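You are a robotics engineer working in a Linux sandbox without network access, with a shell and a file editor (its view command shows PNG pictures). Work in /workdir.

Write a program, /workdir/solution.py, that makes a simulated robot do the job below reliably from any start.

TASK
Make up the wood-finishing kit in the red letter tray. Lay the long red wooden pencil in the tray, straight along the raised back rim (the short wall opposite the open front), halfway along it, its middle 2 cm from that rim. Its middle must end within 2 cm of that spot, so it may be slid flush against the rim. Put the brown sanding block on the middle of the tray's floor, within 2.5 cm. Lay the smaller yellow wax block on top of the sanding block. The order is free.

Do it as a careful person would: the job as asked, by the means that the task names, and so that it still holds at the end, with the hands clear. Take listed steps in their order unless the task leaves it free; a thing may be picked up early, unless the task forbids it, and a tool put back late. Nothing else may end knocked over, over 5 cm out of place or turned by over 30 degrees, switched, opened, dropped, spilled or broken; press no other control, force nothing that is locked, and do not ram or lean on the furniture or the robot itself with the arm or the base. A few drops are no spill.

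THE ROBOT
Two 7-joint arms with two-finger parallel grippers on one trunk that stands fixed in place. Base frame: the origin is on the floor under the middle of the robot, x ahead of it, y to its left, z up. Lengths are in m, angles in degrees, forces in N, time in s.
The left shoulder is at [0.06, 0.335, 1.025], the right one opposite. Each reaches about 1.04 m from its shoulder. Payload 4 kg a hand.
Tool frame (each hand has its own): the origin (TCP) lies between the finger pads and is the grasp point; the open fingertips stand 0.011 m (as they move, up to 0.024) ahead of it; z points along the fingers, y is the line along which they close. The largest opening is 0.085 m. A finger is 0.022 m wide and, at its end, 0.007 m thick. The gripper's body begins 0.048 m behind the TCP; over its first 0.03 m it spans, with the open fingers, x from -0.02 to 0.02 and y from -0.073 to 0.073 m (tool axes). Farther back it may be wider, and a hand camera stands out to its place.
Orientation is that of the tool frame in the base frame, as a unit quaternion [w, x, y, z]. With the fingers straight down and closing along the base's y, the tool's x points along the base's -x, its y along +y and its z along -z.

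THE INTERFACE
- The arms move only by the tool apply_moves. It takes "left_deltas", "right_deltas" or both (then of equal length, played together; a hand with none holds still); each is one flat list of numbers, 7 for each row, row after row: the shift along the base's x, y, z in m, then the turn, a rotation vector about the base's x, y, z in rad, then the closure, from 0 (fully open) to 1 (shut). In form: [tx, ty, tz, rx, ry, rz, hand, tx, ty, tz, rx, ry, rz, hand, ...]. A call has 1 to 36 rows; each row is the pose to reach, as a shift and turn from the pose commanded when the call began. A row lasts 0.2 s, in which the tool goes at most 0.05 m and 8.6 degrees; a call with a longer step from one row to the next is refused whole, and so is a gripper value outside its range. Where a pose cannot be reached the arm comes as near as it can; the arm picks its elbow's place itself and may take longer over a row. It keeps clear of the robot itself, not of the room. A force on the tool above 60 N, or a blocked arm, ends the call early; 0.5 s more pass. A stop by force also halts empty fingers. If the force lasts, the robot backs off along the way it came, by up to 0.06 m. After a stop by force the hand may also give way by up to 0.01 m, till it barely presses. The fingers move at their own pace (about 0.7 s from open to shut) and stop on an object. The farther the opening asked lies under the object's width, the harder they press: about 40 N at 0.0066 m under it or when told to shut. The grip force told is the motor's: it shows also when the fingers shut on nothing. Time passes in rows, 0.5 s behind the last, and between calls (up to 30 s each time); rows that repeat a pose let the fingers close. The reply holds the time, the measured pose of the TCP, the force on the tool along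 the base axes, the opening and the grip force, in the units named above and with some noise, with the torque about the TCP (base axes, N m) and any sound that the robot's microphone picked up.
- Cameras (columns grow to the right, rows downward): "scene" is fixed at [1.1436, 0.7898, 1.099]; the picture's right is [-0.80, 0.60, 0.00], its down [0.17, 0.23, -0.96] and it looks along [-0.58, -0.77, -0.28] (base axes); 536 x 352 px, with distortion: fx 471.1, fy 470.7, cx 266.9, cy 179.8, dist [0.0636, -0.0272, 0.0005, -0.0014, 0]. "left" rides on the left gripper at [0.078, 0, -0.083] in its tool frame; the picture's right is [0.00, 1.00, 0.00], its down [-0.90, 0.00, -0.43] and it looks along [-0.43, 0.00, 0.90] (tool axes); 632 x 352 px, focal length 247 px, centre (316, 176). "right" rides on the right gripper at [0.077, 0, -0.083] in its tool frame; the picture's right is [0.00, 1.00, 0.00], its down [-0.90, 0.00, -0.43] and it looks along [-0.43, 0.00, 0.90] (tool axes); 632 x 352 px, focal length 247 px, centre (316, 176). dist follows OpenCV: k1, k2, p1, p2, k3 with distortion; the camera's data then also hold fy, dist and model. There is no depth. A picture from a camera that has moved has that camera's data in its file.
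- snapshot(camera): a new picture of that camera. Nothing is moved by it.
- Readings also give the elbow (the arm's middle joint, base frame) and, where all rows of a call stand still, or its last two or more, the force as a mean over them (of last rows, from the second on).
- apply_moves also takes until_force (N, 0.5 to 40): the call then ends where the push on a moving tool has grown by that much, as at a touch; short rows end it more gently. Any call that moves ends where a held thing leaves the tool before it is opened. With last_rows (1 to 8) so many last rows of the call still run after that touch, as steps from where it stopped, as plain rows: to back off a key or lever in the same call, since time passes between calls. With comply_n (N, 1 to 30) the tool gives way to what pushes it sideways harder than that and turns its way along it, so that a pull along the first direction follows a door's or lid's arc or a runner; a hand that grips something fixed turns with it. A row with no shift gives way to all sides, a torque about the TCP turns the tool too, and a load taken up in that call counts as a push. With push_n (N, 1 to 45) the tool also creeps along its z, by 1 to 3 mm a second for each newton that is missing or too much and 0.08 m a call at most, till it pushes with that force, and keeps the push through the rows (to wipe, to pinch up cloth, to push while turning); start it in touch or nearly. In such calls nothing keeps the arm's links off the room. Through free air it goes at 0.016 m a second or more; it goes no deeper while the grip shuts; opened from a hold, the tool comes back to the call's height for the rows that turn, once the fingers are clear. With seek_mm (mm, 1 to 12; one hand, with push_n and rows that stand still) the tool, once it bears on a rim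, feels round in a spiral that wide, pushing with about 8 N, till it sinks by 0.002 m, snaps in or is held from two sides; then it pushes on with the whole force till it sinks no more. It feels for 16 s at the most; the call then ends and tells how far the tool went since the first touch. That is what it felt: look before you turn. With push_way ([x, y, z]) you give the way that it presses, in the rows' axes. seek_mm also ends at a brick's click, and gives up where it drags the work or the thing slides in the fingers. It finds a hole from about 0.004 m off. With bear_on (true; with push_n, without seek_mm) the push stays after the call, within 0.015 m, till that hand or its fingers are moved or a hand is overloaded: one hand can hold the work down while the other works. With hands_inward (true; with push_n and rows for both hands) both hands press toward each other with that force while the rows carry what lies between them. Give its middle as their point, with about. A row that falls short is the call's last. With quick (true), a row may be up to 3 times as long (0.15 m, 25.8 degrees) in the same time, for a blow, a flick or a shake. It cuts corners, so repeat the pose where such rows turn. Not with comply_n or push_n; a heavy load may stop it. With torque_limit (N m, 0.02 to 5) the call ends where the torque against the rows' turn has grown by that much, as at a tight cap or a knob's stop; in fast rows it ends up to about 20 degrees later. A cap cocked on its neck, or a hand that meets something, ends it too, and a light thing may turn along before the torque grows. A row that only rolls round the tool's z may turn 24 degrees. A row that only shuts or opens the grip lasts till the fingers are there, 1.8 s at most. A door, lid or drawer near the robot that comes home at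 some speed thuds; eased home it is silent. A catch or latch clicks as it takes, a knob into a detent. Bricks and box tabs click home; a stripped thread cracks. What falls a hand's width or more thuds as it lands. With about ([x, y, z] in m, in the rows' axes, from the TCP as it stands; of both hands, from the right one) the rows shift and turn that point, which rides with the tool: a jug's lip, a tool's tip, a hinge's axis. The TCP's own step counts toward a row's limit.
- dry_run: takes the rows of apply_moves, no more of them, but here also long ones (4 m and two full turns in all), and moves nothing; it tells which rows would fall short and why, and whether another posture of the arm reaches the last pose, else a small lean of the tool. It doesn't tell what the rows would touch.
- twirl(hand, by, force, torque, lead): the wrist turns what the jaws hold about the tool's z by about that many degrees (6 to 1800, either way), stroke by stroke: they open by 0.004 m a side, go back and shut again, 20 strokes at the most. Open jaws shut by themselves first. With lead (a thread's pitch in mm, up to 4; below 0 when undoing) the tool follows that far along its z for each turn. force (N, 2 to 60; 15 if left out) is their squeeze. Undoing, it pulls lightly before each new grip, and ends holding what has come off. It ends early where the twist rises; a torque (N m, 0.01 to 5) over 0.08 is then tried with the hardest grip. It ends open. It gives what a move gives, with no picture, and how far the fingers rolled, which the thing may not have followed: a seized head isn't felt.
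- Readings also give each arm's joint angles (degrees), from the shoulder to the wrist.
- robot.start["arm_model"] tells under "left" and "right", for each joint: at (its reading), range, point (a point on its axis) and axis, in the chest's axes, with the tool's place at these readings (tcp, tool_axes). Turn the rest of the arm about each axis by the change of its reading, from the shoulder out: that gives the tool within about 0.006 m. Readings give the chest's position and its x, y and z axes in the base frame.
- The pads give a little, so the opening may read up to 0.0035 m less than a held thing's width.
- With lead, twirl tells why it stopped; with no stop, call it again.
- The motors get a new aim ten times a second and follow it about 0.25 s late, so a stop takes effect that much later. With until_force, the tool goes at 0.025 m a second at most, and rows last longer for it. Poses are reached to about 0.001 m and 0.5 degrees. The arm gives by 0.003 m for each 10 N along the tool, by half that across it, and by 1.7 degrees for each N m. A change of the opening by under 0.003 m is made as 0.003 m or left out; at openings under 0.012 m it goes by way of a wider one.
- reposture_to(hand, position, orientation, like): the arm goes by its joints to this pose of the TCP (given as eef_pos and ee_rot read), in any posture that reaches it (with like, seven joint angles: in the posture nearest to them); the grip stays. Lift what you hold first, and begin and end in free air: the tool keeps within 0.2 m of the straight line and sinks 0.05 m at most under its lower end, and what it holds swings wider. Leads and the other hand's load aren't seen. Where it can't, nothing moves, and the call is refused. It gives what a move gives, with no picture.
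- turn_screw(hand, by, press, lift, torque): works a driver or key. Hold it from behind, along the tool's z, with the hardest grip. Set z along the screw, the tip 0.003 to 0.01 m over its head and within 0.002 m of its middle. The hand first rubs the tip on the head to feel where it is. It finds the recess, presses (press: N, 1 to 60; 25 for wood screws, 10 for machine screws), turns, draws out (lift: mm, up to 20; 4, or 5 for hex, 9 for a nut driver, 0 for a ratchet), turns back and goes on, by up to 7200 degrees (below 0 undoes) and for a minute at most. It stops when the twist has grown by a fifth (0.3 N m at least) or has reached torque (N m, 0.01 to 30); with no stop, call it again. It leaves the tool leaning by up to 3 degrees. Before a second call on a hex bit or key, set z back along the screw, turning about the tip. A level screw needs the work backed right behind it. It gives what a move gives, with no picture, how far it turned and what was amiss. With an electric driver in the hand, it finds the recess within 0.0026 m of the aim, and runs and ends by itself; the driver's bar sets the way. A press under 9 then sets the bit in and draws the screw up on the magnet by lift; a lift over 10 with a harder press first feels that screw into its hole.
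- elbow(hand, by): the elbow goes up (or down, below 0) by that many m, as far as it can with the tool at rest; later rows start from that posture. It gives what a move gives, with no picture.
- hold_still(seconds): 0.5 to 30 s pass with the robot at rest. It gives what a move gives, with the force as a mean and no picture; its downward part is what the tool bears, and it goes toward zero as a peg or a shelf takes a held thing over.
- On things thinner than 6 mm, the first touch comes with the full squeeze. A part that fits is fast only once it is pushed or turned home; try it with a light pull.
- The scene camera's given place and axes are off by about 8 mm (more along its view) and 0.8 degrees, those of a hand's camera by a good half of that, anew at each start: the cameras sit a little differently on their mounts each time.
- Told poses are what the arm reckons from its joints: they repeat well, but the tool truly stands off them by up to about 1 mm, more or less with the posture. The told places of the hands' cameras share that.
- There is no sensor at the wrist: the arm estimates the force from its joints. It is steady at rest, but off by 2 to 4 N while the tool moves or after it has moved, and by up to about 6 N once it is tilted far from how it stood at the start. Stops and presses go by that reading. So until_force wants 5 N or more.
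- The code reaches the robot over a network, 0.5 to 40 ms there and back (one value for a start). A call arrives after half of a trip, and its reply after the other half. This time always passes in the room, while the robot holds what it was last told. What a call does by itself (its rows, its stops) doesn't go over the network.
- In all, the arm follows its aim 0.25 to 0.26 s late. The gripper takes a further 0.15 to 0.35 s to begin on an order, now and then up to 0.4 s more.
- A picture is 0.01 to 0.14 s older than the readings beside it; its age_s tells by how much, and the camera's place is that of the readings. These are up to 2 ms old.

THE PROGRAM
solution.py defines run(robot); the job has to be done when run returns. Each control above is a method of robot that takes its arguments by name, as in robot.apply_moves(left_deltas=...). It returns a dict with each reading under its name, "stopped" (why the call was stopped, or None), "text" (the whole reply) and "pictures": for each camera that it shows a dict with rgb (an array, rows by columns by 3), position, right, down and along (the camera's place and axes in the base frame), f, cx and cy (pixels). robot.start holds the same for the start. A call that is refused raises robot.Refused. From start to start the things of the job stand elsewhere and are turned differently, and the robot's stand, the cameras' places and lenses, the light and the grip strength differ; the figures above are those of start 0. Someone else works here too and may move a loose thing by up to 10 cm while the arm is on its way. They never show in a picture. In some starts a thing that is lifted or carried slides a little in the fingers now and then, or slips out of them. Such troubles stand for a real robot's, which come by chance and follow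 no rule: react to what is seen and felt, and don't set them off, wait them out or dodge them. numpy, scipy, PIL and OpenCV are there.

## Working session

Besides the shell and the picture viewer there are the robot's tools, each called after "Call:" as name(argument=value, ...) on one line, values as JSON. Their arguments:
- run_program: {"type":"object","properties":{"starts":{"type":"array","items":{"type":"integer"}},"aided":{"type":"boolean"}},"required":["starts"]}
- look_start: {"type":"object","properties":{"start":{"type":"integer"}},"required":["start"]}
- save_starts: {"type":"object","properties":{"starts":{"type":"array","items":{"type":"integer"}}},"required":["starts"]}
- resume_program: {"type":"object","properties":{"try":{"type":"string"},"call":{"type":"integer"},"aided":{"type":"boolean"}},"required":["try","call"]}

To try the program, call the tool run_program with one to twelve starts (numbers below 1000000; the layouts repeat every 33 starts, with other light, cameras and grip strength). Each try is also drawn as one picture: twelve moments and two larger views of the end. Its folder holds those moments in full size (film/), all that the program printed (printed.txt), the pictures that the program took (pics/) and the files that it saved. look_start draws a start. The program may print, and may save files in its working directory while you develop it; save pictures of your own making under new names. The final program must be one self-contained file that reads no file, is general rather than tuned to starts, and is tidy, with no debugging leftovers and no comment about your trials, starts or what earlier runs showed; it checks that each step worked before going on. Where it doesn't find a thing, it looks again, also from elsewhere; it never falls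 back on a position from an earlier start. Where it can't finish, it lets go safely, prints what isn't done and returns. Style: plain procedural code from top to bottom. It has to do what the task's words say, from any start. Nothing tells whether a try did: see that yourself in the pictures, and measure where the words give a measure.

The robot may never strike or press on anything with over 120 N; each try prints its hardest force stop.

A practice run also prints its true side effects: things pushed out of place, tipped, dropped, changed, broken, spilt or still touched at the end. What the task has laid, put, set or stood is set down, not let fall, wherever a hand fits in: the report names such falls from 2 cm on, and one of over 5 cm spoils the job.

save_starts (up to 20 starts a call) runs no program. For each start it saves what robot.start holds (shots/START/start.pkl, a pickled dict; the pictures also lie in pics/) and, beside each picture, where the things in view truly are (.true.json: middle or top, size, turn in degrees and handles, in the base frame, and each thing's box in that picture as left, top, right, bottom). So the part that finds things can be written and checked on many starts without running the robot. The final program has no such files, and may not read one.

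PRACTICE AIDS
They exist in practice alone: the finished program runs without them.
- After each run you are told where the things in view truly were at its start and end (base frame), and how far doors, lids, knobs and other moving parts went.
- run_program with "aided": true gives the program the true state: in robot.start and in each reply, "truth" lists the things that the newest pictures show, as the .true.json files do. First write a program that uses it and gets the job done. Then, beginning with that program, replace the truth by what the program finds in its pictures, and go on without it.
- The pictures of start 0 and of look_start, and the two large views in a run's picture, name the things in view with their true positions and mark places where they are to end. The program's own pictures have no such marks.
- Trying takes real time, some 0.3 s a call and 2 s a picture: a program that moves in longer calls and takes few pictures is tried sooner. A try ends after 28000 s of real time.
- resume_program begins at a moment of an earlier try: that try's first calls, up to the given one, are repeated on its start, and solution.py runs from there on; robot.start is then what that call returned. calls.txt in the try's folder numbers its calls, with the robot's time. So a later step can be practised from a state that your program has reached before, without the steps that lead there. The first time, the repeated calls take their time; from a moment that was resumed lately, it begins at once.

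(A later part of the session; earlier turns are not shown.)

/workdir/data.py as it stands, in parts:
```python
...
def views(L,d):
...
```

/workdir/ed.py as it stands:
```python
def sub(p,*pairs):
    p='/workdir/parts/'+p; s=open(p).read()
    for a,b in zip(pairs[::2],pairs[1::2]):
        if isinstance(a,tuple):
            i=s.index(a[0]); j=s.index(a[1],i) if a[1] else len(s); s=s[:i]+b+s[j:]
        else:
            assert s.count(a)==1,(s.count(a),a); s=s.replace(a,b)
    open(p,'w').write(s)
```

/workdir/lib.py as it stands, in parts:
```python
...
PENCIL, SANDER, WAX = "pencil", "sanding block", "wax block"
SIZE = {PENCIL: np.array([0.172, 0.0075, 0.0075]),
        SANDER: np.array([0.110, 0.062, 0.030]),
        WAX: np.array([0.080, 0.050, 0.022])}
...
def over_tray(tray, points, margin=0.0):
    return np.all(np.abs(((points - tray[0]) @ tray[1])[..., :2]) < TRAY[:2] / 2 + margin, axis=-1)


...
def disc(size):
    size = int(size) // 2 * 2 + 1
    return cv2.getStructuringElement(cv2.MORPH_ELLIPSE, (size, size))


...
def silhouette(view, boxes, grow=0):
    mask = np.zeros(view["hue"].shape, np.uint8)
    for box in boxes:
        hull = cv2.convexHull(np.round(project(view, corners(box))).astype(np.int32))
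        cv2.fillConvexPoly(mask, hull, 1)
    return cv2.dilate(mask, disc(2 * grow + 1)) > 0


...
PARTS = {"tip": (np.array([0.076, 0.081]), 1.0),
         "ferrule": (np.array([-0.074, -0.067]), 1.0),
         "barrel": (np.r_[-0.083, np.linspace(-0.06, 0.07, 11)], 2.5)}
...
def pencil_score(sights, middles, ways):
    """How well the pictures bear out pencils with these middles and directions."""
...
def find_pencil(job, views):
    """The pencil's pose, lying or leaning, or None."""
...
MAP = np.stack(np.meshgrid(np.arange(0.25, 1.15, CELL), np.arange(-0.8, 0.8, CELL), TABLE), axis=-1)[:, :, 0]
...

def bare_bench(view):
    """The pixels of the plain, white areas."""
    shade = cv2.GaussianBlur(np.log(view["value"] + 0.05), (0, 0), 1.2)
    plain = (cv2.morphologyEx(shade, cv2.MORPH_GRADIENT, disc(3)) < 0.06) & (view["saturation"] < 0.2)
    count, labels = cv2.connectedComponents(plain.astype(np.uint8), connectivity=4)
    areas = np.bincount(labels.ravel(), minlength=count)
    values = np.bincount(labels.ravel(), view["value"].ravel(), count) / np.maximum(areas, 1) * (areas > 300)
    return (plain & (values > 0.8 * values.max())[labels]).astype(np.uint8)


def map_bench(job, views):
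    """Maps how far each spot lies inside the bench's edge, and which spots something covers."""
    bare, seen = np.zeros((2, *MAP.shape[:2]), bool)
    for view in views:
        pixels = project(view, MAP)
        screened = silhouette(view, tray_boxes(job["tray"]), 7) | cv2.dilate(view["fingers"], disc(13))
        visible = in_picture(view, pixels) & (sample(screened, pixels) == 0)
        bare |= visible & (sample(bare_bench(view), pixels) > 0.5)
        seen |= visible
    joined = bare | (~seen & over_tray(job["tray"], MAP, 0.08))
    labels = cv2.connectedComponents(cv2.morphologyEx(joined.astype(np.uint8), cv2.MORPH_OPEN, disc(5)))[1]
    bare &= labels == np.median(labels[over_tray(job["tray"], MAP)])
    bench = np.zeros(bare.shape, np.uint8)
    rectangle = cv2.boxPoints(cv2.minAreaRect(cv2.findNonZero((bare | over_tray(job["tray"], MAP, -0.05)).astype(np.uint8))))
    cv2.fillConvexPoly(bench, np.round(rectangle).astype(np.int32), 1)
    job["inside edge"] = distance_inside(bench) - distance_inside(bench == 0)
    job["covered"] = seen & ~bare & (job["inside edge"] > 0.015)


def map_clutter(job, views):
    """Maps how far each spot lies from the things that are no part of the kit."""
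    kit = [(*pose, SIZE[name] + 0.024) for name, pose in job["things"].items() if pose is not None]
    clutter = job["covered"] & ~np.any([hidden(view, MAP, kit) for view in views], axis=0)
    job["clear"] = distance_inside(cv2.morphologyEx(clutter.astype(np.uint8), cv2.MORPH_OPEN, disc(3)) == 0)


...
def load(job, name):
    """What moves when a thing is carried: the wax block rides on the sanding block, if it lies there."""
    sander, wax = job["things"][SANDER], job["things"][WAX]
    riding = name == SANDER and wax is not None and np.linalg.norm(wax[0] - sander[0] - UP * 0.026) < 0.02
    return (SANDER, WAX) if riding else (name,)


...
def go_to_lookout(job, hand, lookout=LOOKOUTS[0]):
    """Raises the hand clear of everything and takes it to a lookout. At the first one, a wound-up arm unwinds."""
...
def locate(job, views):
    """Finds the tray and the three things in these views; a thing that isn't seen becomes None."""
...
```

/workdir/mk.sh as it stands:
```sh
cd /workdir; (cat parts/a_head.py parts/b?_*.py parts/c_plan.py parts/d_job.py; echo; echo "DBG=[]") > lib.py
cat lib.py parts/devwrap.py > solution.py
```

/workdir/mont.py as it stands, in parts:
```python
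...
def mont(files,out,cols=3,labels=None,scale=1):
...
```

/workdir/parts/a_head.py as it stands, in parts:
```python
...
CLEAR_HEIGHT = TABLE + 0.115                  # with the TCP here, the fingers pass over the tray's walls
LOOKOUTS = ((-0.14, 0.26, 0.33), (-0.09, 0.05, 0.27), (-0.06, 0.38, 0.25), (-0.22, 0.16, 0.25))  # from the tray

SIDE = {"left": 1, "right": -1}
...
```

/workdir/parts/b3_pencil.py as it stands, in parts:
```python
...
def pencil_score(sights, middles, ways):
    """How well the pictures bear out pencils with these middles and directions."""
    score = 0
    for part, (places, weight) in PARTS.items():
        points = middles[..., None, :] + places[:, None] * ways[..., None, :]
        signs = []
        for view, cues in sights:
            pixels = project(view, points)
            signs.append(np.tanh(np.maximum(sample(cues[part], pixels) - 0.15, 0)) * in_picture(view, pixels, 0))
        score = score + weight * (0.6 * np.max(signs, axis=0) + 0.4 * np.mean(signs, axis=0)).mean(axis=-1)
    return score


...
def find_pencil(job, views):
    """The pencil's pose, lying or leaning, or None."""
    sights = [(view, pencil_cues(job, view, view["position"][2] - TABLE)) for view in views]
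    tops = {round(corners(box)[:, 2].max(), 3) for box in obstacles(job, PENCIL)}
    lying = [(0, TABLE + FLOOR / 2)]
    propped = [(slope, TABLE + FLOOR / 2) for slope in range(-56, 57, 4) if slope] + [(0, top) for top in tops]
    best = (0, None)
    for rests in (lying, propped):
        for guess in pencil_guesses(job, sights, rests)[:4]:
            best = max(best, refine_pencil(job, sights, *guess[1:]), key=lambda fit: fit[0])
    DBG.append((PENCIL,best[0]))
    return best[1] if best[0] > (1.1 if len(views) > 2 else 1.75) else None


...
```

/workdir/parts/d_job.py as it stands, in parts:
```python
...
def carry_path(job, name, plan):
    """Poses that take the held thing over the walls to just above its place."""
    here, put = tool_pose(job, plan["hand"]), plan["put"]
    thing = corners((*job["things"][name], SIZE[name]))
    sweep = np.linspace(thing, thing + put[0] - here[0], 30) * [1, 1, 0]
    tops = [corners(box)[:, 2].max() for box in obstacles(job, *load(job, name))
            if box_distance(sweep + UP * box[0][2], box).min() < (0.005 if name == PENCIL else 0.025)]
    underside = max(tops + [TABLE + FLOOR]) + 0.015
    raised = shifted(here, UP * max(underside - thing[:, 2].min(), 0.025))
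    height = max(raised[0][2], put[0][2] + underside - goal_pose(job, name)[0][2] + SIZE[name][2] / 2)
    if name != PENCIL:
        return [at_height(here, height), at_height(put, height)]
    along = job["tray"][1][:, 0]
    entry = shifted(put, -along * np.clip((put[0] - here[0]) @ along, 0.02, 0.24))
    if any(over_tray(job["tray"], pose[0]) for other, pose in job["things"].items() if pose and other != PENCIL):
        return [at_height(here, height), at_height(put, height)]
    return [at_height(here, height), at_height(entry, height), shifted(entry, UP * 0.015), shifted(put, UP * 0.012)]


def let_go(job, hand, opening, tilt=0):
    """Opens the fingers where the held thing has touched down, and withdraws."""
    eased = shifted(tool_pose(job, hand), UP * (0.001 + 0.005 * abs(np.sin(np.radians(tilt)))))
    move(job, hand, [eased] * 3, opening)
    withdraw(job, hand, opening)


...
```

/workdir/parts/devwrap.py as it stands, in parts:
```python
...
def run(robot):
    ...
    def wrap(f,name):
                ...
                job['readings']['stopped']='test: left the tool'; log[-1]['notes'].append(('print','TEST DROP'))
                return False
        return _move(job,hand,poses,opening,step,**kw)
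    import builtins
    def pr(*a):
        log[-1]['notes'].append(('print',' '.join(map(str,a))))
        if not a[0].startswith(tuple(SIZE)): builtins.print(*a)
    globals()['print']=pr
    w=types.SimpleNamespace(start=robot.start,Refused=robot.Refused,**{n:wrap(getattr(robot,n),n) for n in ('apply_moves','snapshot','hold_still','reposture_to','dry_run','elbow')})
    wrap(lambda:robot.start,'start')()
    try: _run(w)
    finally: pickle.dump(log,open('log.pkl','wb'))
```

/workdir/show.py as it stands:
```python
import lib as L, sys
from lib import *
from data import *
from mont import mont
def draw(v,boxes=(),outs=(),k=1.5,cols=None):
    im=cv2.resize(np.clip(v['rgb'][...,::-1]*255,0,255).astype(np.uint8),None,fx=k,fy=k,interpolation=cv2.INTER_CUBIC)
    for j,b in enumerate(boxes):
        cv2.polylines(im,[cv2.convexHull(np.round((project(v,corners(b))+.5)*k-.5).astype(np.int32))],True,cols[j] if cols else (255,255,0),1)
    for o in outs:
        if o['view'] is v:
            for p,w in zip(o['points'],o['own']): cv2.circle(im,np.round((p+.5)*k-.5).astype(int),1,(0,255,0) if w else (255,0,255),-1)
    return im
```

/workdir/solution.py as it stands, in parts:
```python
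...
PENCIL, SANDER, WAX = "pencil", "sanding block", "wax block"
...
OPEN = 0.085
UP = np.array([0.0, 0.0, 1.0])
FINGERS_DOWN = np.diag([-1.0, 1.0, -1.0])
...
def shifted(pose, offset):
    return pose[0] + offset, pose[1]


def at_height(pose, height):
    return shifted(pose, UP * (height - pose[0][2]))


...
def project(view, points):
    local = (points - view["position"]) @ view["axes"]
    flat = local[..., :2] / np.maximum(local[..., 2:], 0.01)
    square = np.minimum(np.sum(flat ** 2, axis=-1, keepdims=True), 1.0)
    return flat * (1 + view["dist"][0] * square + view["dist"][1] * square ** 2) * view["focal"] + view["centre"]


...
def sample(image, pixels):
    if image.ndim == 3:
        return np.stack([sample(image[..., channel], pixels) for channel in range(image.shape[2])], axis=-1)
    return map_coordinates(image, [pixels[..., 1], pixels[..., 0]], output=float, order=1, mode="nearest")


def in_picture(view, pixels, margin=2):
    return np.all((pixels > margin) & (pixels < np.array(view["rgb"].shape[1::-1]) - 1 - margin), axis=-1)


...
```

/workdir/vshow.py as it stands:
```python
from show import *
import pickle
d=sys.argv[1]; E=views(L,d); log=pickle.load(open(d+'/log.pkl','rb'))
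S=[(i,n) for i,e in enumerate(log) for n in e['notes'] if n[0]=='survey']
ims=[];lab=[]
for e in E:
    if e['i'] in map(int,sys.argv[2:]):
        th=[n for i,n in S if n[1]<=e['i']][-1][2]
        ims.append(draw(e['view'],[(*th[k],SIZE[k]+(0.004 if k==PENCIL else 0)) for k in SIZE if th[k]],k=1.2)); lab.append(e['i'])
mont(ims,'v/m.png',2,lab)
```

View /workdir/v/m.png

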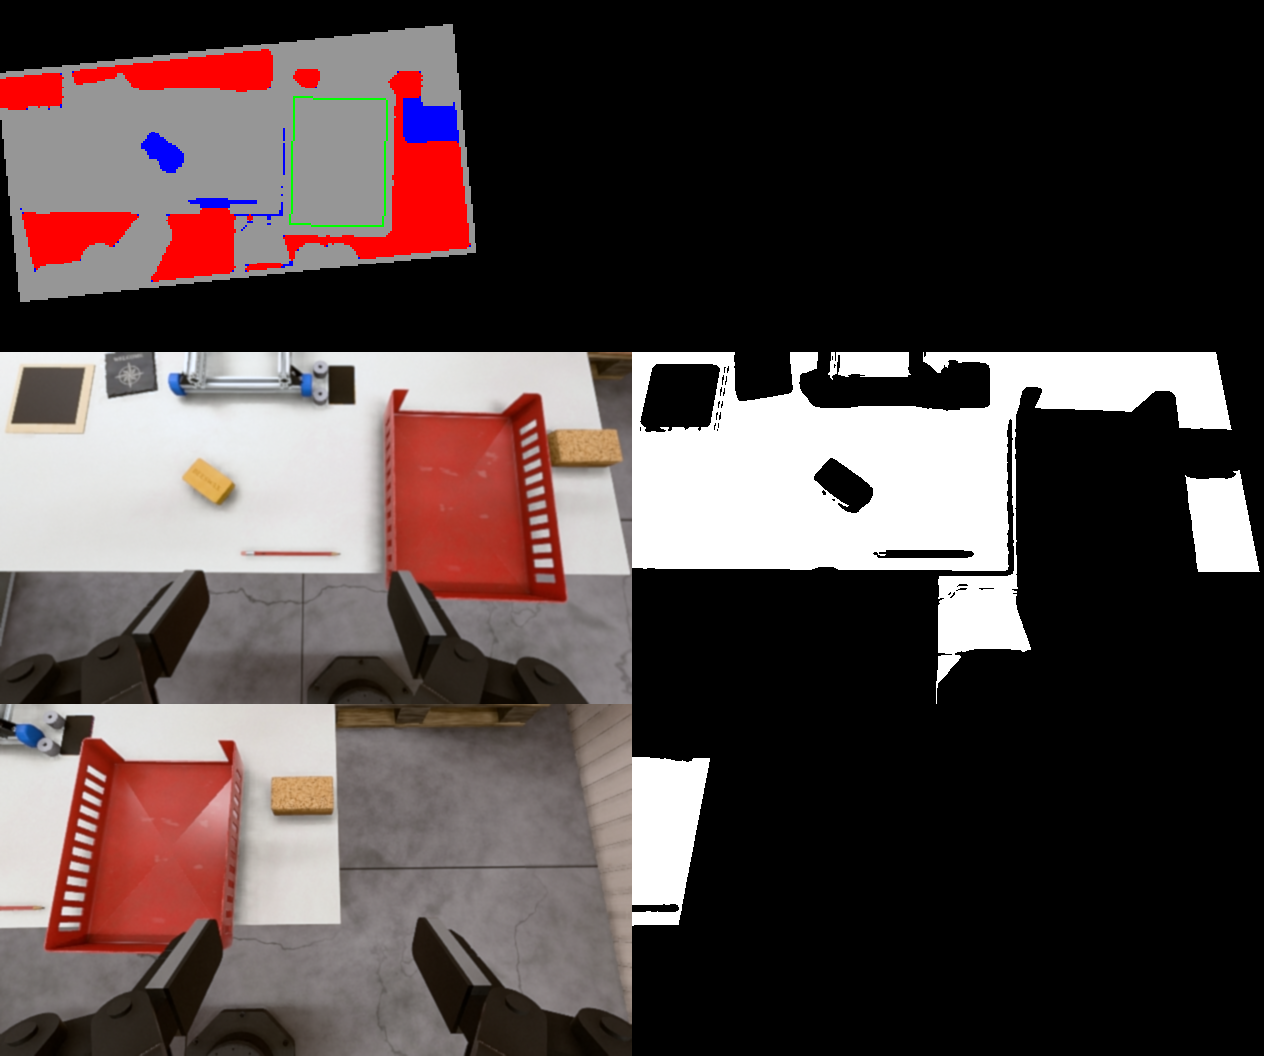

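```bash
cd /workdir && python - <<'E'
from ed import sub
sub('b4_bench.py',
('def bare_bench','def map_bench'),'''def bare_bench(view):
    """The pixels of the plain, white areas, with the soft shadows at their borders."""
    value = view["value"]
    shade = cv2.GaussianBlur(np.log(value + 0.05), (0, 0), 1.2)
    plain = (cv2.morphologyEx(shade, cv2.MORPH_GRADIENT, disc(3)) < 0.06) & (view["saturation"] < 0.2)
    bright = plain & (value > 0.7 * np.percentile(value * plain, 96))
    count, labels = cv2.connectedComponents(bright.astype(np.uint8), connectivity=4)
    areas = np.bincount(labels.ravel(), minlength=count)
    values = np.bincount(labels.ravel(), value.ravel(), count) / np.maximum(areas, 1) * (areas > 300)
    bare = (bright & (values > 0.8 * values.max())[labels]).astype(np.uint8)
    for _ in range(10):
        bare = cv2.dilate(bare, disc(3)) & plain
    return bare


''',
'''    rectangle = cv2.boxPoints(cv2.minAreaRect(cv2.findNonZero((bare | over_tray(job["tray"], MAP, -0.05)).astype(np.uint8))))
''','''    solid = cv2.morphologyEx(bare.astype(np.uint8), cv2.MORPH_OPEN, disc(5)) | over_tray(job["tray"], MAP, -0.07)
    rectangle = cv2.boxPoints(cv2.minAreaRect(cv2.findNonZero(solid)))
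''')
E
sh mk.sh; cat > maps.py <<'E'
import lib as L, pickle,sys
from lib import *
from data import *
from show import mont
from multiprocessing import Pool
def one(d):
    E=views(L,d); job={'tray':None,'things':dict.fromkeys(SIZE)}
    V=[e['view'] for e in E[4:6]]; P=E[5]['P']
    job['tray']=P['tray']; map_bench(job,V); job['things']={k:P[k] for k in SIZE}; map_clutter(job,V)
    im=np.zeros((*MAP.shape[:2],3),np.uint8); im[job['inside edge']>0]=150; im[job['covered']]=(255,0,0); im[job['clear']==0]=(0,0,255)
    im[over_tray(job['tray'],MAP)&~over_tray(job['tray'],MAP,-0.005)]=(0,255,0)
    return cv2.resize(np.ascontiguousarray(im.transpose(1,0,2)[::-1,::-1]),None,fx=.8,fy=.8,interpolation=cv2.INTER_AREA)
D=sys.argv[1:]; mont(Pool(2).map(one,D),'v/m.png',6,[d.split('start')[1] for d in D])
E
OMP_NUM_THREADS=1 python maps.py runs/008* runs/009* runs/010_start4[25-9] runs/014* runs/015*
```

```text
(no output)
```

View /workdir/v/m.png

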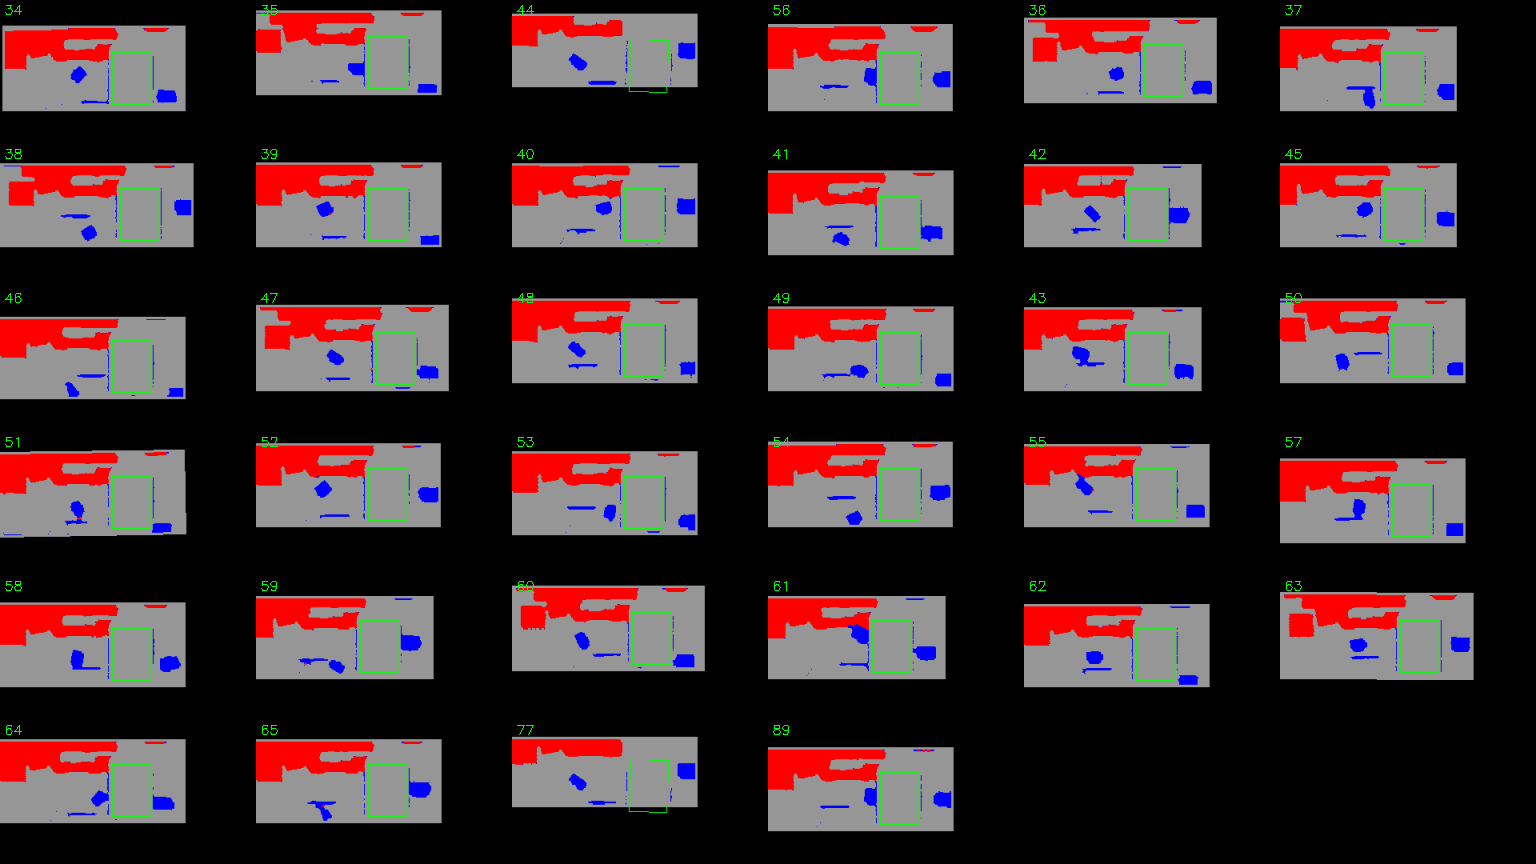

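```bash
cd /workdir && cat > phantom.py <<'E'
import lib as L, pickle,sys
from lib import *
from data import *
from multiprocessing import Pool
real=L.pencil_cues
def parts(sights,p):
    out=[]
    keep=dict(L.PARTS)
    for k in keep:
        L.PARTS.clear(); L.PARTS[k]=keep[k]; out.append(round(float(pencil_score(sights,p[0],p[1][:,0])),2))
    L.PARTS.clear(); L.PARTS.update(keep); return out
def one(d):
    E=views(L,d); log=pickle.load(open(d+'/log.pkl','rb')); out=[]
    S=[(i,n) for i,e in enumerate(log) for n in e['notes'] if n[0]=='survey']
    cand=[[x for x in E if n[1]<=x['i']<=i] for i,n in S]
    four=[c for c in cand if len(c)>=4 and c[-1]['P'][PENCIL][0][2]<0.75]
    for ES in four[-1:]+cand[-1:]:
        V=[x['view'] for x in ES[:4]]; job={'tray':None,'things':dict.fromkeys(SIZE)}; L.pencil_cues=real; locate(job,V)
        if job['tray'] is None: continue
        P=ES[-1]['P'][PENCIL]; s=''
        def cues(job,view,depth):
            m=silhouette(view,[(*P,SIZE[PENCIL]+0.02)],2); return {k:v*~m for k,v in real(job,view,depth).items()}
        for f in (real,cues):
            L.pencil_cues=f; fits=[]; rp=L.refine_pencil
            def rec(*a): r=rp(*a); fits.append((r,a[1])); return r
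            L.refine_pencil=rec; L.find_pencil(job,V); L.refine_pencil=rp
            (sc,p),sights=max(fits,key=lambda x:x[0][0])
            s+=f" | {sc:.2f} {parts(sights,p)} {np.round((p[0]-job['tray'][0])@job['tray'][1]*1000).astype(int)}"
        out.append(f"{d[5:]} {len(V)}"+s)
    return out
for o in Pool(2).imap(one,sys.argv[1:]):
    for x in o: print(x,flush=True)
E
OMP_NUM_THREADS=1 timeout 570 python phantom.py runs/008_start44 runs/015* runs/014_start5[0-5] runs/010_start46
```

```text
multiprocessing.pool.RemoteTraceback: 
"""
Traceback (most recent call last):
  File "/workdir/phantom.py", line 14, in one
    S=[(i,n) for i,e in enumerate(log) for n in e['notes'] if n[0]=='survey']
                                                ~^^^^^^^^^
KeyError: 'notes'
"""

The above exception was the direct cause of the following exception:

Traceback (most recent call last):
  File "/workdir/phantom.py", line 31, in <module>
    for o in Pool(2).imap(one,sys.argv[1:]):
             ~~~~~~~~~~~~^^^^^^^^^^^^^^^^^^
KeyError: 'notes'
```

```bash
cd /workdir && OMP_NUM_THREADS=1 timeout 570 python phantom.py runs/015* runs/014_start5[0-5] runs/010_start46
```

```text
015_start58 4 | 2.46 [0.72, 0.95, 0.79] [148  -1   8] | 1.03 [0.4, 0.64, 0.0] [-31 170   4]
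015_start58 2 | 2.40 [0.74, 0.95, 0.71] [147  -3   8] | 1.10 [0.0, 0.0, 1.1] [309 746   4]
015_start59 4 | 2.71 [0.75, 0.96, 1.0] [146  -3   9] | 1.29 [0.05, 0.0, 1.23] [-167   -2    4]
015_start59 2 | 2.66 [0.77, 0.96, 0.93] [145  -2   8] | 1.01 [0.16, 0.34, 0.5] [-166   29    4]
015_start60 4 | 2.85 [0.79, 0.9, 1.16] [145   5   8] | 1.12 [0.58, 0.51, 0.03] [ 76 149   4]
015_start60 2 | 2.80 [0.72, 0.93, 1.15] [143   4   9] | 0.95 [0.0, 0.0, 1.29] [ -2 -81  80]
015_start61 4 | 2.70 [0.74, 0.93, 1.03] [148  -5   8] | 1.20 [0.58, 0.55, 0.07] [ 95 143   4]
015_start61 2 | 2.62 [0.76, 0.95, 0.91] [147  -5   8] | 0.72 [0.58, 0.28, 0.01] [-139  129   69]
015_start62 4 | 2.87 [0.82, 0.91, 1.14] [147  -1   8] | 1.24 [0.07, 0.13, 1.19] [-149   45   74]
015_start62 2 | 2.80 [0.81, 0.9, 1.09] [146  -1   8] | 0.84 [0.36, 0.44, 0.04] [14 87  8]
015_start63 4 | 2.71 [0.81, 0.94, 0.95] [149   1   8] | 1.24 [0.0, 0.06, 1.37] [-45   6  76]
015_start63 2 | 2.75 [0.82, 0.94, 0.99] [148  -1   8] | 0.96 [0.0, 0.0, 1.28] [  2 -80  81]
015_start64 4 | 2.77 [0.81, 0.94, 1.03] [150   2   8] | 1.10 [0.11, 0.0, 0.99] [-166    4    4]
015_start64 2 | 2.71 [0.78, 0.93, 1.0] [148   7   9] | 1.02 [0.0, 0.0, 1.32] [  1 -77  81]
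015_start65 4 | 2.87 [0.81, 0.96, 1.1] [147  -2   8] | 1.09 [0.22, 0.0, 0.88] [-166   -3    4]
015_start65 2 | 2.70 [0.8, 0.96, 0.94] [146  -3   8] | 0.88 [0.0, 0.0, 1.23] [ -4 -79  81]
015_start89 4 | 3.02 [0.8, 0.91, 1.31] [149  -3   8] | 1.41 [0.12, 0.31, 1.19] [-12  14  66]
015_start89 2 | 2.84 [0.71, 0.91, 1.22] [150  -2   8] | 0.84 [0.0, 0.0, 1.16] [  4 -80  81]
014_start50 4 | 2.96 [0.79, 0.94, 1.23] [148  -2   8] | 1.08 [0.67, 0.5, 0.06] [ 66 127  70]
014_start50 2 | 2.82 [0.76, 0.92, 1.15] [149   3   8] | 0.86 [0.0, 0.0, 1.2] [  1 -79  81]
014_start51 4 | 2.72 [0.78, 0.93, 1.0] [150  -4   8] | 1.41 [0.3, 0.27, 1.07] [-11  76  78]
014_start51 2 | 2.47 [0.82, 0.96, 0.69] [147  -4   8] | 0.80 [0.0, 0.0, 1.17] [  1 -80  81]
014_start52 4 | 2.80 [0.77, 0.97, 1.06] [150  -3   8] | 1.23 [0.15, 0.0, 1.08] [-167    3    4]
014_start52 2 | 2.85 [0.83, 0.97, 1.04] [149  -2   8] | 1.16 [0.56, 0.6, 0.0] [105 154   4]
014_start53 4 | 2.64 [0.82, 0.94, 0.89] [148   3   8] | 1.02 [0.17, 0.2, 0.65] [-167  -16    4]
014_start53 2 | 2.74 [0.78, 0.94, 1.03] [147   5   9] | 0.96 [0.0, 0.0, 1.22] [-73 -44  81]
014_start54 4 | 2.63 [0.79, 0.94, 0.9] [146   1   8] | 0.97 [0.07, 0.47, 0.63] [109 127  75]
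014_start54 2 | 2.72 [0.81, 0.91, 1.01] [147   1   8] | 0.90 [0.0, 0.0, 1.2] [ -1 -78  82]
014_start55 4 | 2.83 [0.75, 0.95, 1.14] [146   1   8] | 1.03 [0.11, 0.0, 0.91] [-168    2    4]
014_start55 2 | 2.88 [0.82, 0.95, 1.11] [146   0   8] | 1.00 [0.0, 0.0, 1.31] [  0 -79  81]
010_start46 4 | 2.69 [0.82, 0.91, 0.96] [147   2   8] | 1.42 [0.22, 0.0, 1.2] [-167   -2    4]
010_start46 2 | 2.67 [0.81, 0.94, 0.92] [147   1   8] | 1.34 [0.0, 0.0, 1.34] [298 750   4]
```

```bash
cd /workdir && python - <<'E'
from ed import sub
sub('b3_pencil.py','(1.1 if len(views) > 2 else 1.75)','1.7')
sub('a_head.py','(-0.06, 0.38, 0.25), (-0.22, 0.16, 0.25))','(-0.22, 0.16, 0.25), (-0.07, 0.25, 0.16))')
sub('devwrap.py',"    w=types.SimpleNamespace(start=robot.start,","""    st=dict(robot.start)
    if len(st.get('pictures',{}))<3:
        j={'robot':robot,'readings':robot.hold_still(seconds=0.5),'middle':np.array([.72,-.02,.74])}
        for h in SIDE: go_to_lookout(j,h,(-0.16,0.2,0.3))
        st=dict(j['readings'],pictures={h:robot.snapshot(camera=h)['pictures'][h] for h in SIDE})
    w=types.SimpleNamespace(start=st,""","wrap(lambda:robot.start,'start')","wrap(lambda:st,'start')")
E
sh mk.sh; sed -n 14,22p runs/015_start77/calls.txt | cut -c1-150
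```

```text
14 67.9 s apply_moves
15 72.0 s apply_moves
16 73.4 s apply_moves
17 74.9 s apply_moves
18 76.2 s apply_moves
19 78.7 s apply_moves
20 78.7 s snapshot
21 78.8 s snapshot
22 84.8 s apply_moves
```

Call:
resume_program(try="015_start77", call=19, aided=true)

```text
start 77: the program ran to its end; ended at 1580 s after 458 calls; force stops 0; side effects: pencil was let fall 5 cm into its place; picture: runs/016_start77/film.png
truly, at the start (base frame, m): pencil middle [0.633, 0.236, 0.744], turned -90.0 degrees; offcut tray top [0.735, -0.059, 0.744], turned 88.0 degrees; sanding block middle [0.829, -0.299, 0.755], turned -90.0 degrees; beeswax block middle [0.762, 0.385, 0.751], turned -126.0 degrees; letter tray middle [0.735, -0.059, 0.772], turned 88.0 degrees
truly, at the end (base frame, m): pencil middle [0.634, 0.073, 0.744], turned 179.0 degrees; offcut tray top [0.735, -0.059, 0.744], turned 88.0 degrees; sanding block middle [0.73, -0.056, 0.759], turned 178.0 degrees; beeswax block middle [0.723, -0.057, 0.785], turned 178.0 degrees; letter tray middle [0.735, -0.059, 0.772], turned 88.0 degrees
truly, parts that move: amber laser shield slides from 0 (shut) to 165 (open) mm: 165 at the start, 165 to 165 on the way, 165 at the end
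Not in place: pencil
```

```bash
cd /workdir; python tr.py runs/016_start77 | cut -c1-200 | head -70
```

```text
runs/016_start77
  18 survey(5)  !p err[-82 -54  65] a86 t50 m1.9 !s err[-9  4  0] a0 t0 m1.7 !w err[-7 -1  0] a0 t0 m1.8 !t err[-6  2  0] a0 t0 m2.2
  18 plan l s180 p15 o-30 r0 t-5 w32 c12.2
  22 pencil: it no longer lies where it was seen
  37 survey(23)  !p err[-82 -51  64] a85 t49 m2.0 !s err[-9  5  0] a0 t0 m1.8 !w err[-7 -1  0] a0 t0 m1.5 !t err[-6  2  0] a0 t0 m2.2
  37 plan l s0 p15 o-30 r0 t-5 w32 c12.1
  44 pencil: the fingers didn't close on it
  59 survey(45)  !p err[-82 -54  65] a86 t50 m1.9 !s err[-9  4  0] a0 t0 m1.8 !w err[-6 -1  0] a0 t0 m1.1 !t err[-6  2  0] a0 t0 m2.2
  59 slide [-0.003 -0.035] ('l', 'press', 12)
  59 slide [0.002 0.02 ] ('l', 'press', 12)
  64 pencil: can't be grasped where it lies; could not slide it
  79 survey(65)  !p err[-82 -52  65] a86 t50 m1.9 !s err[-9  4  0] a0 t0 m1.8 !w err[-7 -1  0] a0 t0 m1.6 !t err[-6  2  0] a0 t0 m2.1
  79 plan l s180 p15 o-30 r0 t-5 w32 c12.2
  86 pencil: the fingers didn't close on it
  101 survey(87)  !p err[-82 -54  65] a86 t50 m1.9 !s err[-9  4  0] a0 t0 m1.8 !w err[-7 -1  0] a0 t0 m1.6 !t err[-6  2  0] a0 t0 m2.3
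  101 plan l s180 p15 o-30 r0 t-5 w32 c12.2
  108 pencil: the fingers didn't close on it
  123 survey(109)  !p err[-81 -50  64] a84 t49 m2.0 !s err[-9  4  0] a0 t0 m1.7 !w err[-7 -1  0] a0 t0 m1.7 !t err[-6  2  0] a0 t0 m2.2
  123 slide [0.015 0.119] ('l', 'press', 12)
  123 slide [-0.002 -0.02 ] ('l', 'press', 12)
  128 pencil: can't be grasped where it lies; could not slide it
  143 survey(129)  !p err[-82 -53  65] a86 t50 m2.0 !s err[-9  5  0] a1 t0 m1.7 !w err[-7 -2  0] a0 t0 m1.1 !t err[-6  2  0] a0 t0 m2.1
  143 plan l s180 p15 o-30 r0 t-5 w32 c12.2
  150 pencil: the fingers didn't close on it
  165 survey(151)  !p err[-82 -53  65] a86 t50 m2.0 !s err[-9  5  0] a1 t0 m1.8 !w err[-7 -1  0] a0 t0 m1.8 !t err[-6  2  0] a0 t0 m2.1
  165 plan l s180 p15 o-30 r0 t-5 w32 c12.2
  172 pencil: the fingers didn't close on it
  187 survey(173)  !p err[-82 -53  65] a86 t50 m2.0 !s err[-9  4  0] a1 t0 m1.8 !w err[-7 -1  0] a0 t0 m1.8 !t err[-6  2  0] a0 t0 m2.2
  187 slide [-0.003 -0.03 ] ('l', 'press', 12)
  187 slide [0.002 0.02 ] ('l', 'press', 12)
  192 pencil: can't be grasped where it lies; could not slide it
  207 survey(193)  !p err[-82 -53  65] a86 t50 m2.0 !s err[-9  4  0] a0 t0 m1.8 !w err[-6 -1  0] a0 t0 m1.7 !t err[-6  2  0] a0 t0 m2.1
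  207 plan l s180 p15 o-30 r0 t-5 w32 c12.3
  214 pencil: the fingers didn't close on it
  229 survey(215)  !p err[-82 -53  66] a86 t50 m1.9 !s err[-9  4  0] a0 t0 m1.8 !w err[-7 -1  0] a0 t0 m1.8 !t err[-6  2  0] a0 t0 m2.2
  229 plan l s180 p15 o-30 r0 t-5 w32 c12.2
  236 pencil: the fingers didn't close on it
  251 survey(237)  !p err[-82 -54  65] a86 t50 m2.0 !s err[-9  4  0] a0 t0 m1.8 !w err[-7 -1  0] a0 t0 m1.7 !t err[-6  2  0] a0 t0 m2.2
  251 slide [-0.003 -0.035] ('l', 'press', 12)
  251 slide [0.002 0.02 ] ('l', 'press', 12)
  256 pencil: can't be grasped where it lies; could not slide it
  271 survey(257)  !p err[-82 -53  65] a86 t50 m1.9 !s err[-9  5  0] a0 t0 m1.8 !w err[-7 -1  0] a0 t0 m1.8 !t err[-6  2  0] a0 t0 m2.1
  271 plan l s180 p15 o-30 r0 t-5 w32 c12.2
  278 pencil: the fingers didn't close on it
  293 survey(279)  !p err[-82 -53  65] a86 t50 m2.0 !s err[-9  4  0] a0 t0 m1.7 !w err[-7 -1  0] a0 t0 m1.7 !t err[-6  2  0] a0 t0 m2.1
  293 plan l s180 p15 o-30 r0 t-5 w32 c12.2
  300 pencil: the fingers didn't close on it
  315 survey(301)  !p err[-82 -51  64] a85 t49 m2.0 !s err[-9  5  0] a0 t0 m1.8 !w err[-7 -1  0] a0 t0 m1.8 !t err[-6  2  0] a0 t0 m2.2
  325 sanding block: set down
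  340 survey(326)  !p err[-82 -51  64] a84 t49 m2.0 S@[-6  3 19] y178 t0 !s err[-6  2  0] a0 t0 m1.6 !w err[-7 -1  0] a0 t0 m1.6 !t err[-6  2  0] a0 t0 m2.2
  344 wax block: it no longer lies where it was seen
  359 survey(345)  !p err[-82 -51  64] a84 t49 m2.0 !s err[-7  2  0] a0 t0 m1.6 W@[ 80 394  11] y-122 t0 !w err[-7 -2  0] a1 t0 m2.6 !t err[-6  2  0] a0 t0 m2.2
  367 wax block: it slipped out of the fingers
  382 survey(368)  !p err[-82 -53  65] a86 t50 m1.9 !s err[-6  2  0] a0 t0 m1.6 W@[ 36 202  11] y-152 t0 !w err[-8  0  0] a1 t0 m1.1 !t err[-6  2  0] a0 t0 m2.2
  390 wax block: it slipped out of the fingers
  405 survey(391)  !p err[-82 -53  65] a86 t50 m2.0 !s err[-7  2  0] a0 t0 m1.6 W@[ 34 198  11] y-149 t0 !w err[-7  0  0] a0 t0 m1.3 !t err[-6  2  0] a0 t0 m2.2
  413 wax block: it slipped out of the fingers
  428 survey(414)  !p err[-82 -53  65] a86 t50 m2.0 !s err[-6  1  0] a0 t0 m1.6 W@[ 29 192  11] y-141 t0 !w err[-7  0  0] a0 t0 m1.2 !t err[-6  2  0] a0 t0 m2.2
  438 wax block: set down
  453 survey(439)  !p err[-82 -53  65] a86 t50 m2.0 !s err[-7  1  0] a0 t0 m1.3 W@[-12   2  45] y178 t0 !w err[-7  2  0] a0 t0 m1.3 !t err[-6  2  0] a0 t0 m2.2
  453 Not in place: pencil
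  => FAIL P 136 89 S 6 W 7
```

```bash
cd /workdir && python vshow.py runs/016_start77 5 6 8 11 14 17 18; python - <<'E'
import pickle
log=pickle.load(open('/workdir/runs/016_start77/log.pkl','rb'))
for i,e in enumerate(log[:20]): print(i,e['call'],list(e['pictures']),e.get('left_joint angles'),e.get('right_joint angles'))
E
```

```text
0 start ['left', 'right'] [24.3, 10.5, -0.3, 107.0, 26.4, 32.8, -43.2] [14.9, 8.8, -4.6, 109.2, 23.6, 30.7, -36.4]
1 reposture_to [] [18.4, 11.6, -1.4, 99.6, 19.3, 36.9, -31.9] [14.7, 8.7, -4.7, 109.2, 23.4, 30.7, -36.1]
2 reposture_to [] [18.4, 11.6, -1.4, 99.7, 19.4, 36.8, -32.0] [-3.1, 8.9, -5.8, 103.0, 4.4, 33.2, -5.3]
3 snapshot ['left'] None None
4 snapshot ['right'] None None
5 snapshot ['left'] None None
6 snapshot ['right'] None None
7 apply_moves [] [40.8, 33.7, 1.8, 77.0, 29.7, 45.0, -56.2] [-3.0, 8.9, -5.8, 103.0, 4.4, 33.2, -5.4]
8 snapshot ['left'] None None
9 apply_moves [] [18.3, 11.6, -1.3, 99.3, 18.7, 37.3, -31.3] [-3.0, 8.9, -5.8, 103.0, 4.4, 33.2, -5.4]
10 apply_moves [] [18.4, 11.7, -1.3, 99.2, 18.8, 37.4, -31.5] [29.6, 25.4, 1.6, 91.1, 27.0, 35.0, -46.8]
11 snapshot ['right'] None None
12 apply_moves [] [18.4, 11.7, -1.3, 99.2, 18.8, 37.4, -31.4] [-3.7, 9.0, -6.2, 102.9, 3.8, 33.2, -4.7]
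13 apply_moves [] [41.4, 14.5, 2.6, 112.3, 41.5, 31.8, -70.9] [-3.6, 9.0, -6.2, 102.9, 3.9, 33.3, -4.8]
14 snapshot ['left'] None None
15 apply_moves [] [18.5, 11.4, -1.2, 99.9, 19.2, 36.5, -31.8] [-3.6, 9.0, -6.2, 102.9, 3.9, 33.3, -4.8]
16 apply_moves [] [18.7, 11.4, -1.1, 99.9, 19.4, 36.5, -32.0] [34.3, 7.1, 14.0, 122.3, 30.3, 20.3, -46.6]
17 snapshot ['right'] None None
18 apply_moves [] [18.7, 11.4, -1.1, 99.9, 19.4, 36.5, -32.0] [-1.8, 9.0, -4.1, 102.9, 3.1, 33.3, -4.1]
19 apply_moves [] [11.2, 44.3, -7.4, 87.3, -40.0, 49.0, -74.1] [-1.8, 8.9, -4.1, 103.0, 3.1, 33.2, -4.1]
```

View /workdir/v/m.png

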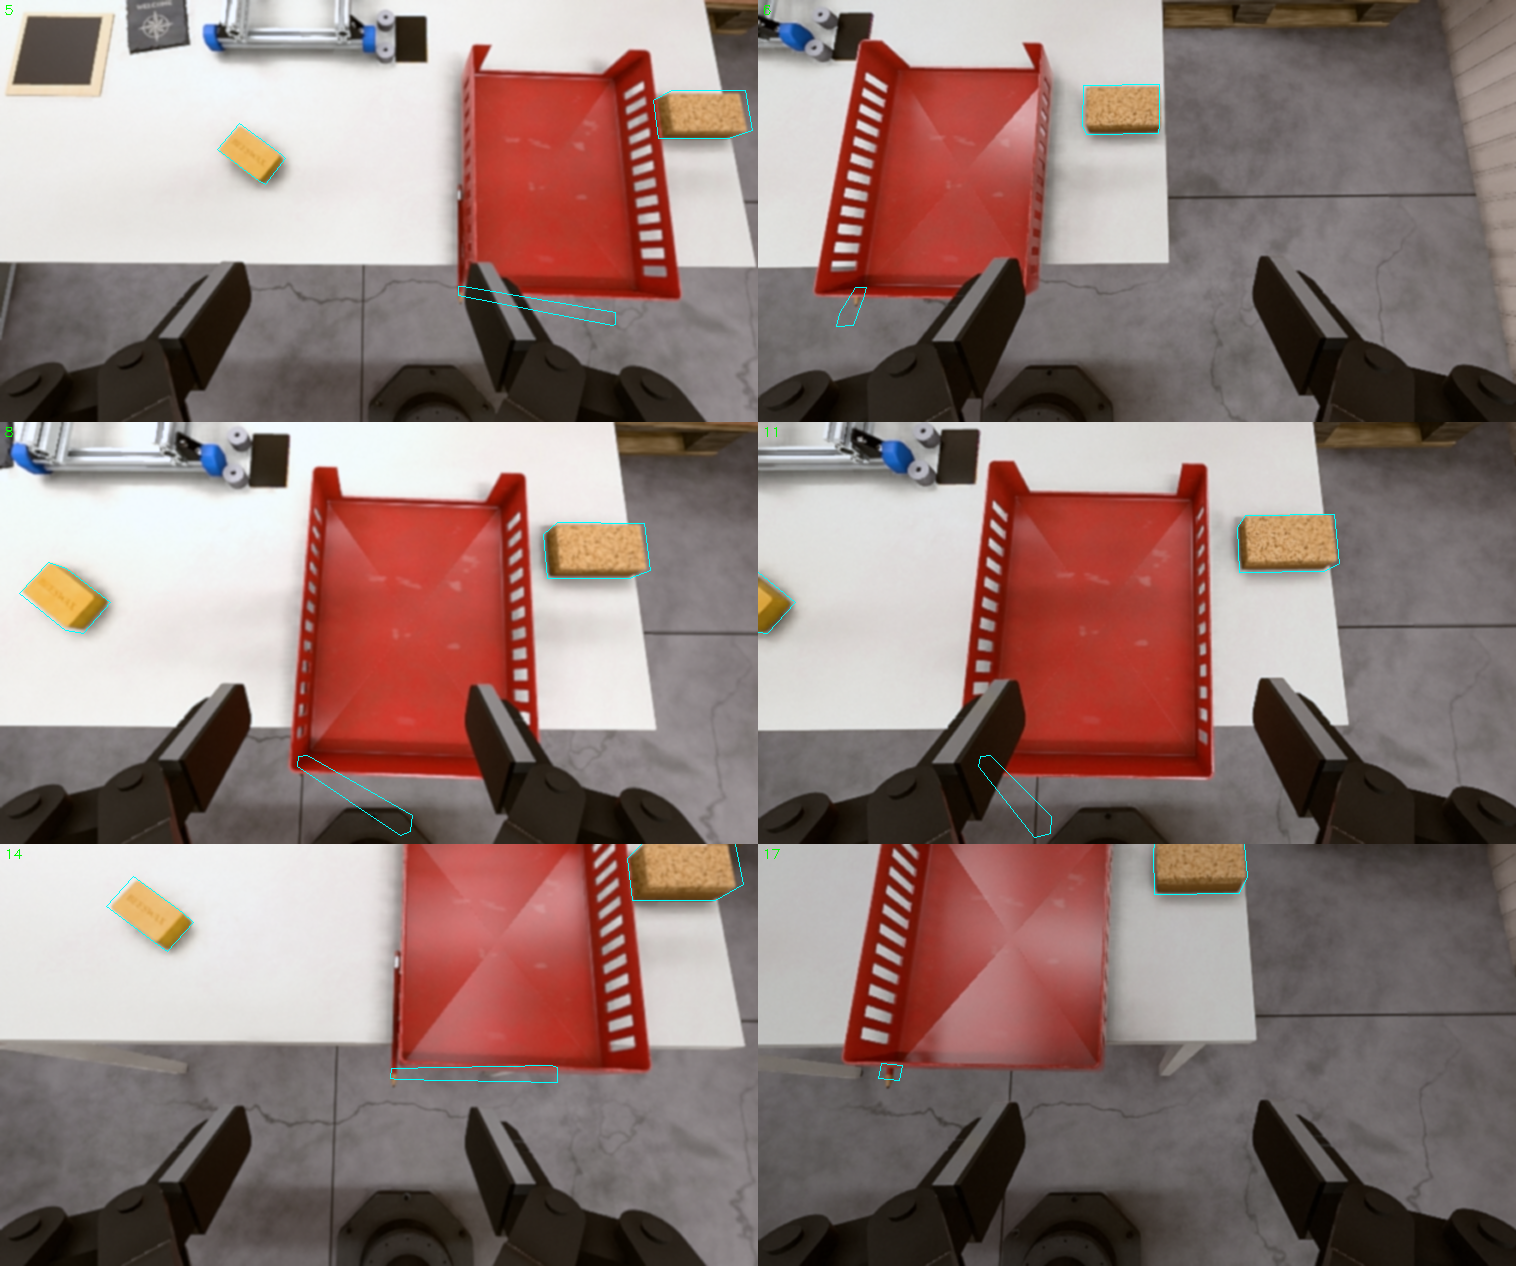

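```bash
cd /workdir && python - <<'E'
from ed import sub
sub('b3_pencil.py',
('    score = 0\n    for part','    return score'),
'''    ends_on = [np.sum(ways * rays_to, axis=-1) ** 2 / np.sum(rays_to ** 2, axis=-1)
               for rays_to in (middles - view["position"] for view, _ in sights)]
    trusts = np.minimum(2.5 * (1 - np.array(ends_on)), 1)[..., None]  # a view along the pencil tells nothing
    score = 0
    for part, (places, weight) in PARTS.items():
        points = middles[..., None, :] + places[:, None] * ways[..., None, :]
        signs = []
        for view, cues in sights:
            pixels = project(view, points)
            signs.append(np.tanh(np.maximum(sample(cues[part], pixels) - 0.15, 0)) * in_picture(view, pixels, 0))
        signs = trusts * signs
        score = score + weight * (0.6 * signs.max(axis=0) + 0.4 * signs.mean(axis=0)).mean(axis=-1)
''')
sub('d_job.py',
('    if name != PENCIL:\n        return [at_height','\n\n\ndef let_go'),
'''    if name != PENCIL or any(over_tray(job["tray"], job["things"][other][0])
                             for other in (SANDER, WAX) if job["things"][other]):
        return [at_height(here, height), at_height(put, height)]
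    along = job["tray"][1][:, 0]
    run_up = (put[0] - here[0]) @ along if over_tray(job["tray"], here[0]) else np.inf
    entry = shifted(put, -along * np.clip(run_up, 0.02, 0.17))
    return [at_height(here, height), at_height(entry, height), shifted(entry, UP * 0.015), shifted(put, UP * 0.012)]''')
sub('devwrap.py',"for h in SIDE: go_to_lookout(j,h,(-0.16,0.2,0.3))","for h in SIDE: go_to_lookout(j,h); _move(j,h,[(np.array([.48,.2*SIDE[h],1.05]),FINGERS_DOWN)]*2,OPEN)")
E
sh mk.sh; echo "MOST_TRIES=3" >> solution.py
```

```text
(no output)
```

Call:
resume_program(try="015_start77", call=19, aided=true)

```text
start 77: the program ran to its end; ended at 297 s after 87 calls; force stops 0; side effects: offcut tray was pushed out of place; offcut tray was dropped, not set down; picture: runs/017_start77/film.png
truly, at the start (base frame, m): pencil middle [0.633, 0.236, 0.744], turned -90.0 degrees; offcut tray top [0.735, -0.059, 0.744], turned 88.0 degrees; sanding block middle [0.829, -0.299, 0.755], turned -90.0 degrees; beeswax block middle [0.762, 0.385, 0.751], turned -126.0 degrees; letter tray middle [0.735, -0.059, 0.772], turned 88.0 degrees
truly, at the end (base frame, m): pencil middle [0.632, 0.11, 0.744], turned 161.0 degrees; offcut tray top [0.459, 0.57, 0.004], turned 168.0 degrees; sanding block middle [0.829, -0.299, 0.755], turned -90.0 degrees; beeswax block middle [0.762, 0.385, 0.751], turned -126.0 degrees
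truly, parts that move: amber laser shield slides from 0 (shut) to 165 (open) mm: 165 at the start, 165 to 165 on the way, 165 at the end
Not in place: pencil, sanding block, wax block
```

```bash
cd /workdir; python tr.py runs/017_start77 | cut -c1-200 | head -70; python vshow.py runs/017_start77 20 23
```

```text
runs/017_start77
  24 survey(5)  !p err[ 264 -165    5] a85 t3 m2.1
  24 plan None
  24 slide [-0.119  0.012] ('r', 'sweep', 42)
  30 pencil: can't be grasped where it lies; slid it
  45 survey(31)  P@[ 19 128   4] y174 t69 !p err[ 145 -161    4] a88 t3 m2.0 T@[612 -33 740] y173 t0
  45 plan r s180 p10 o-15 r-4 t0 w32 c6.3
  57 pencil: it slipped out of the fingers
  78 survey(58)  P@[ 173 -460    4] y161 t69 !p NONE m0.0 !s NONE m0.0 !w NONE m0.0 T@[459 570   0] y258 t0 !t err[ 154 -602  740] a85 t0 m0.0
  78 Not in place: pencil, sanding block, wax block
  => FAIL P 375 7 S 944 W 687
```

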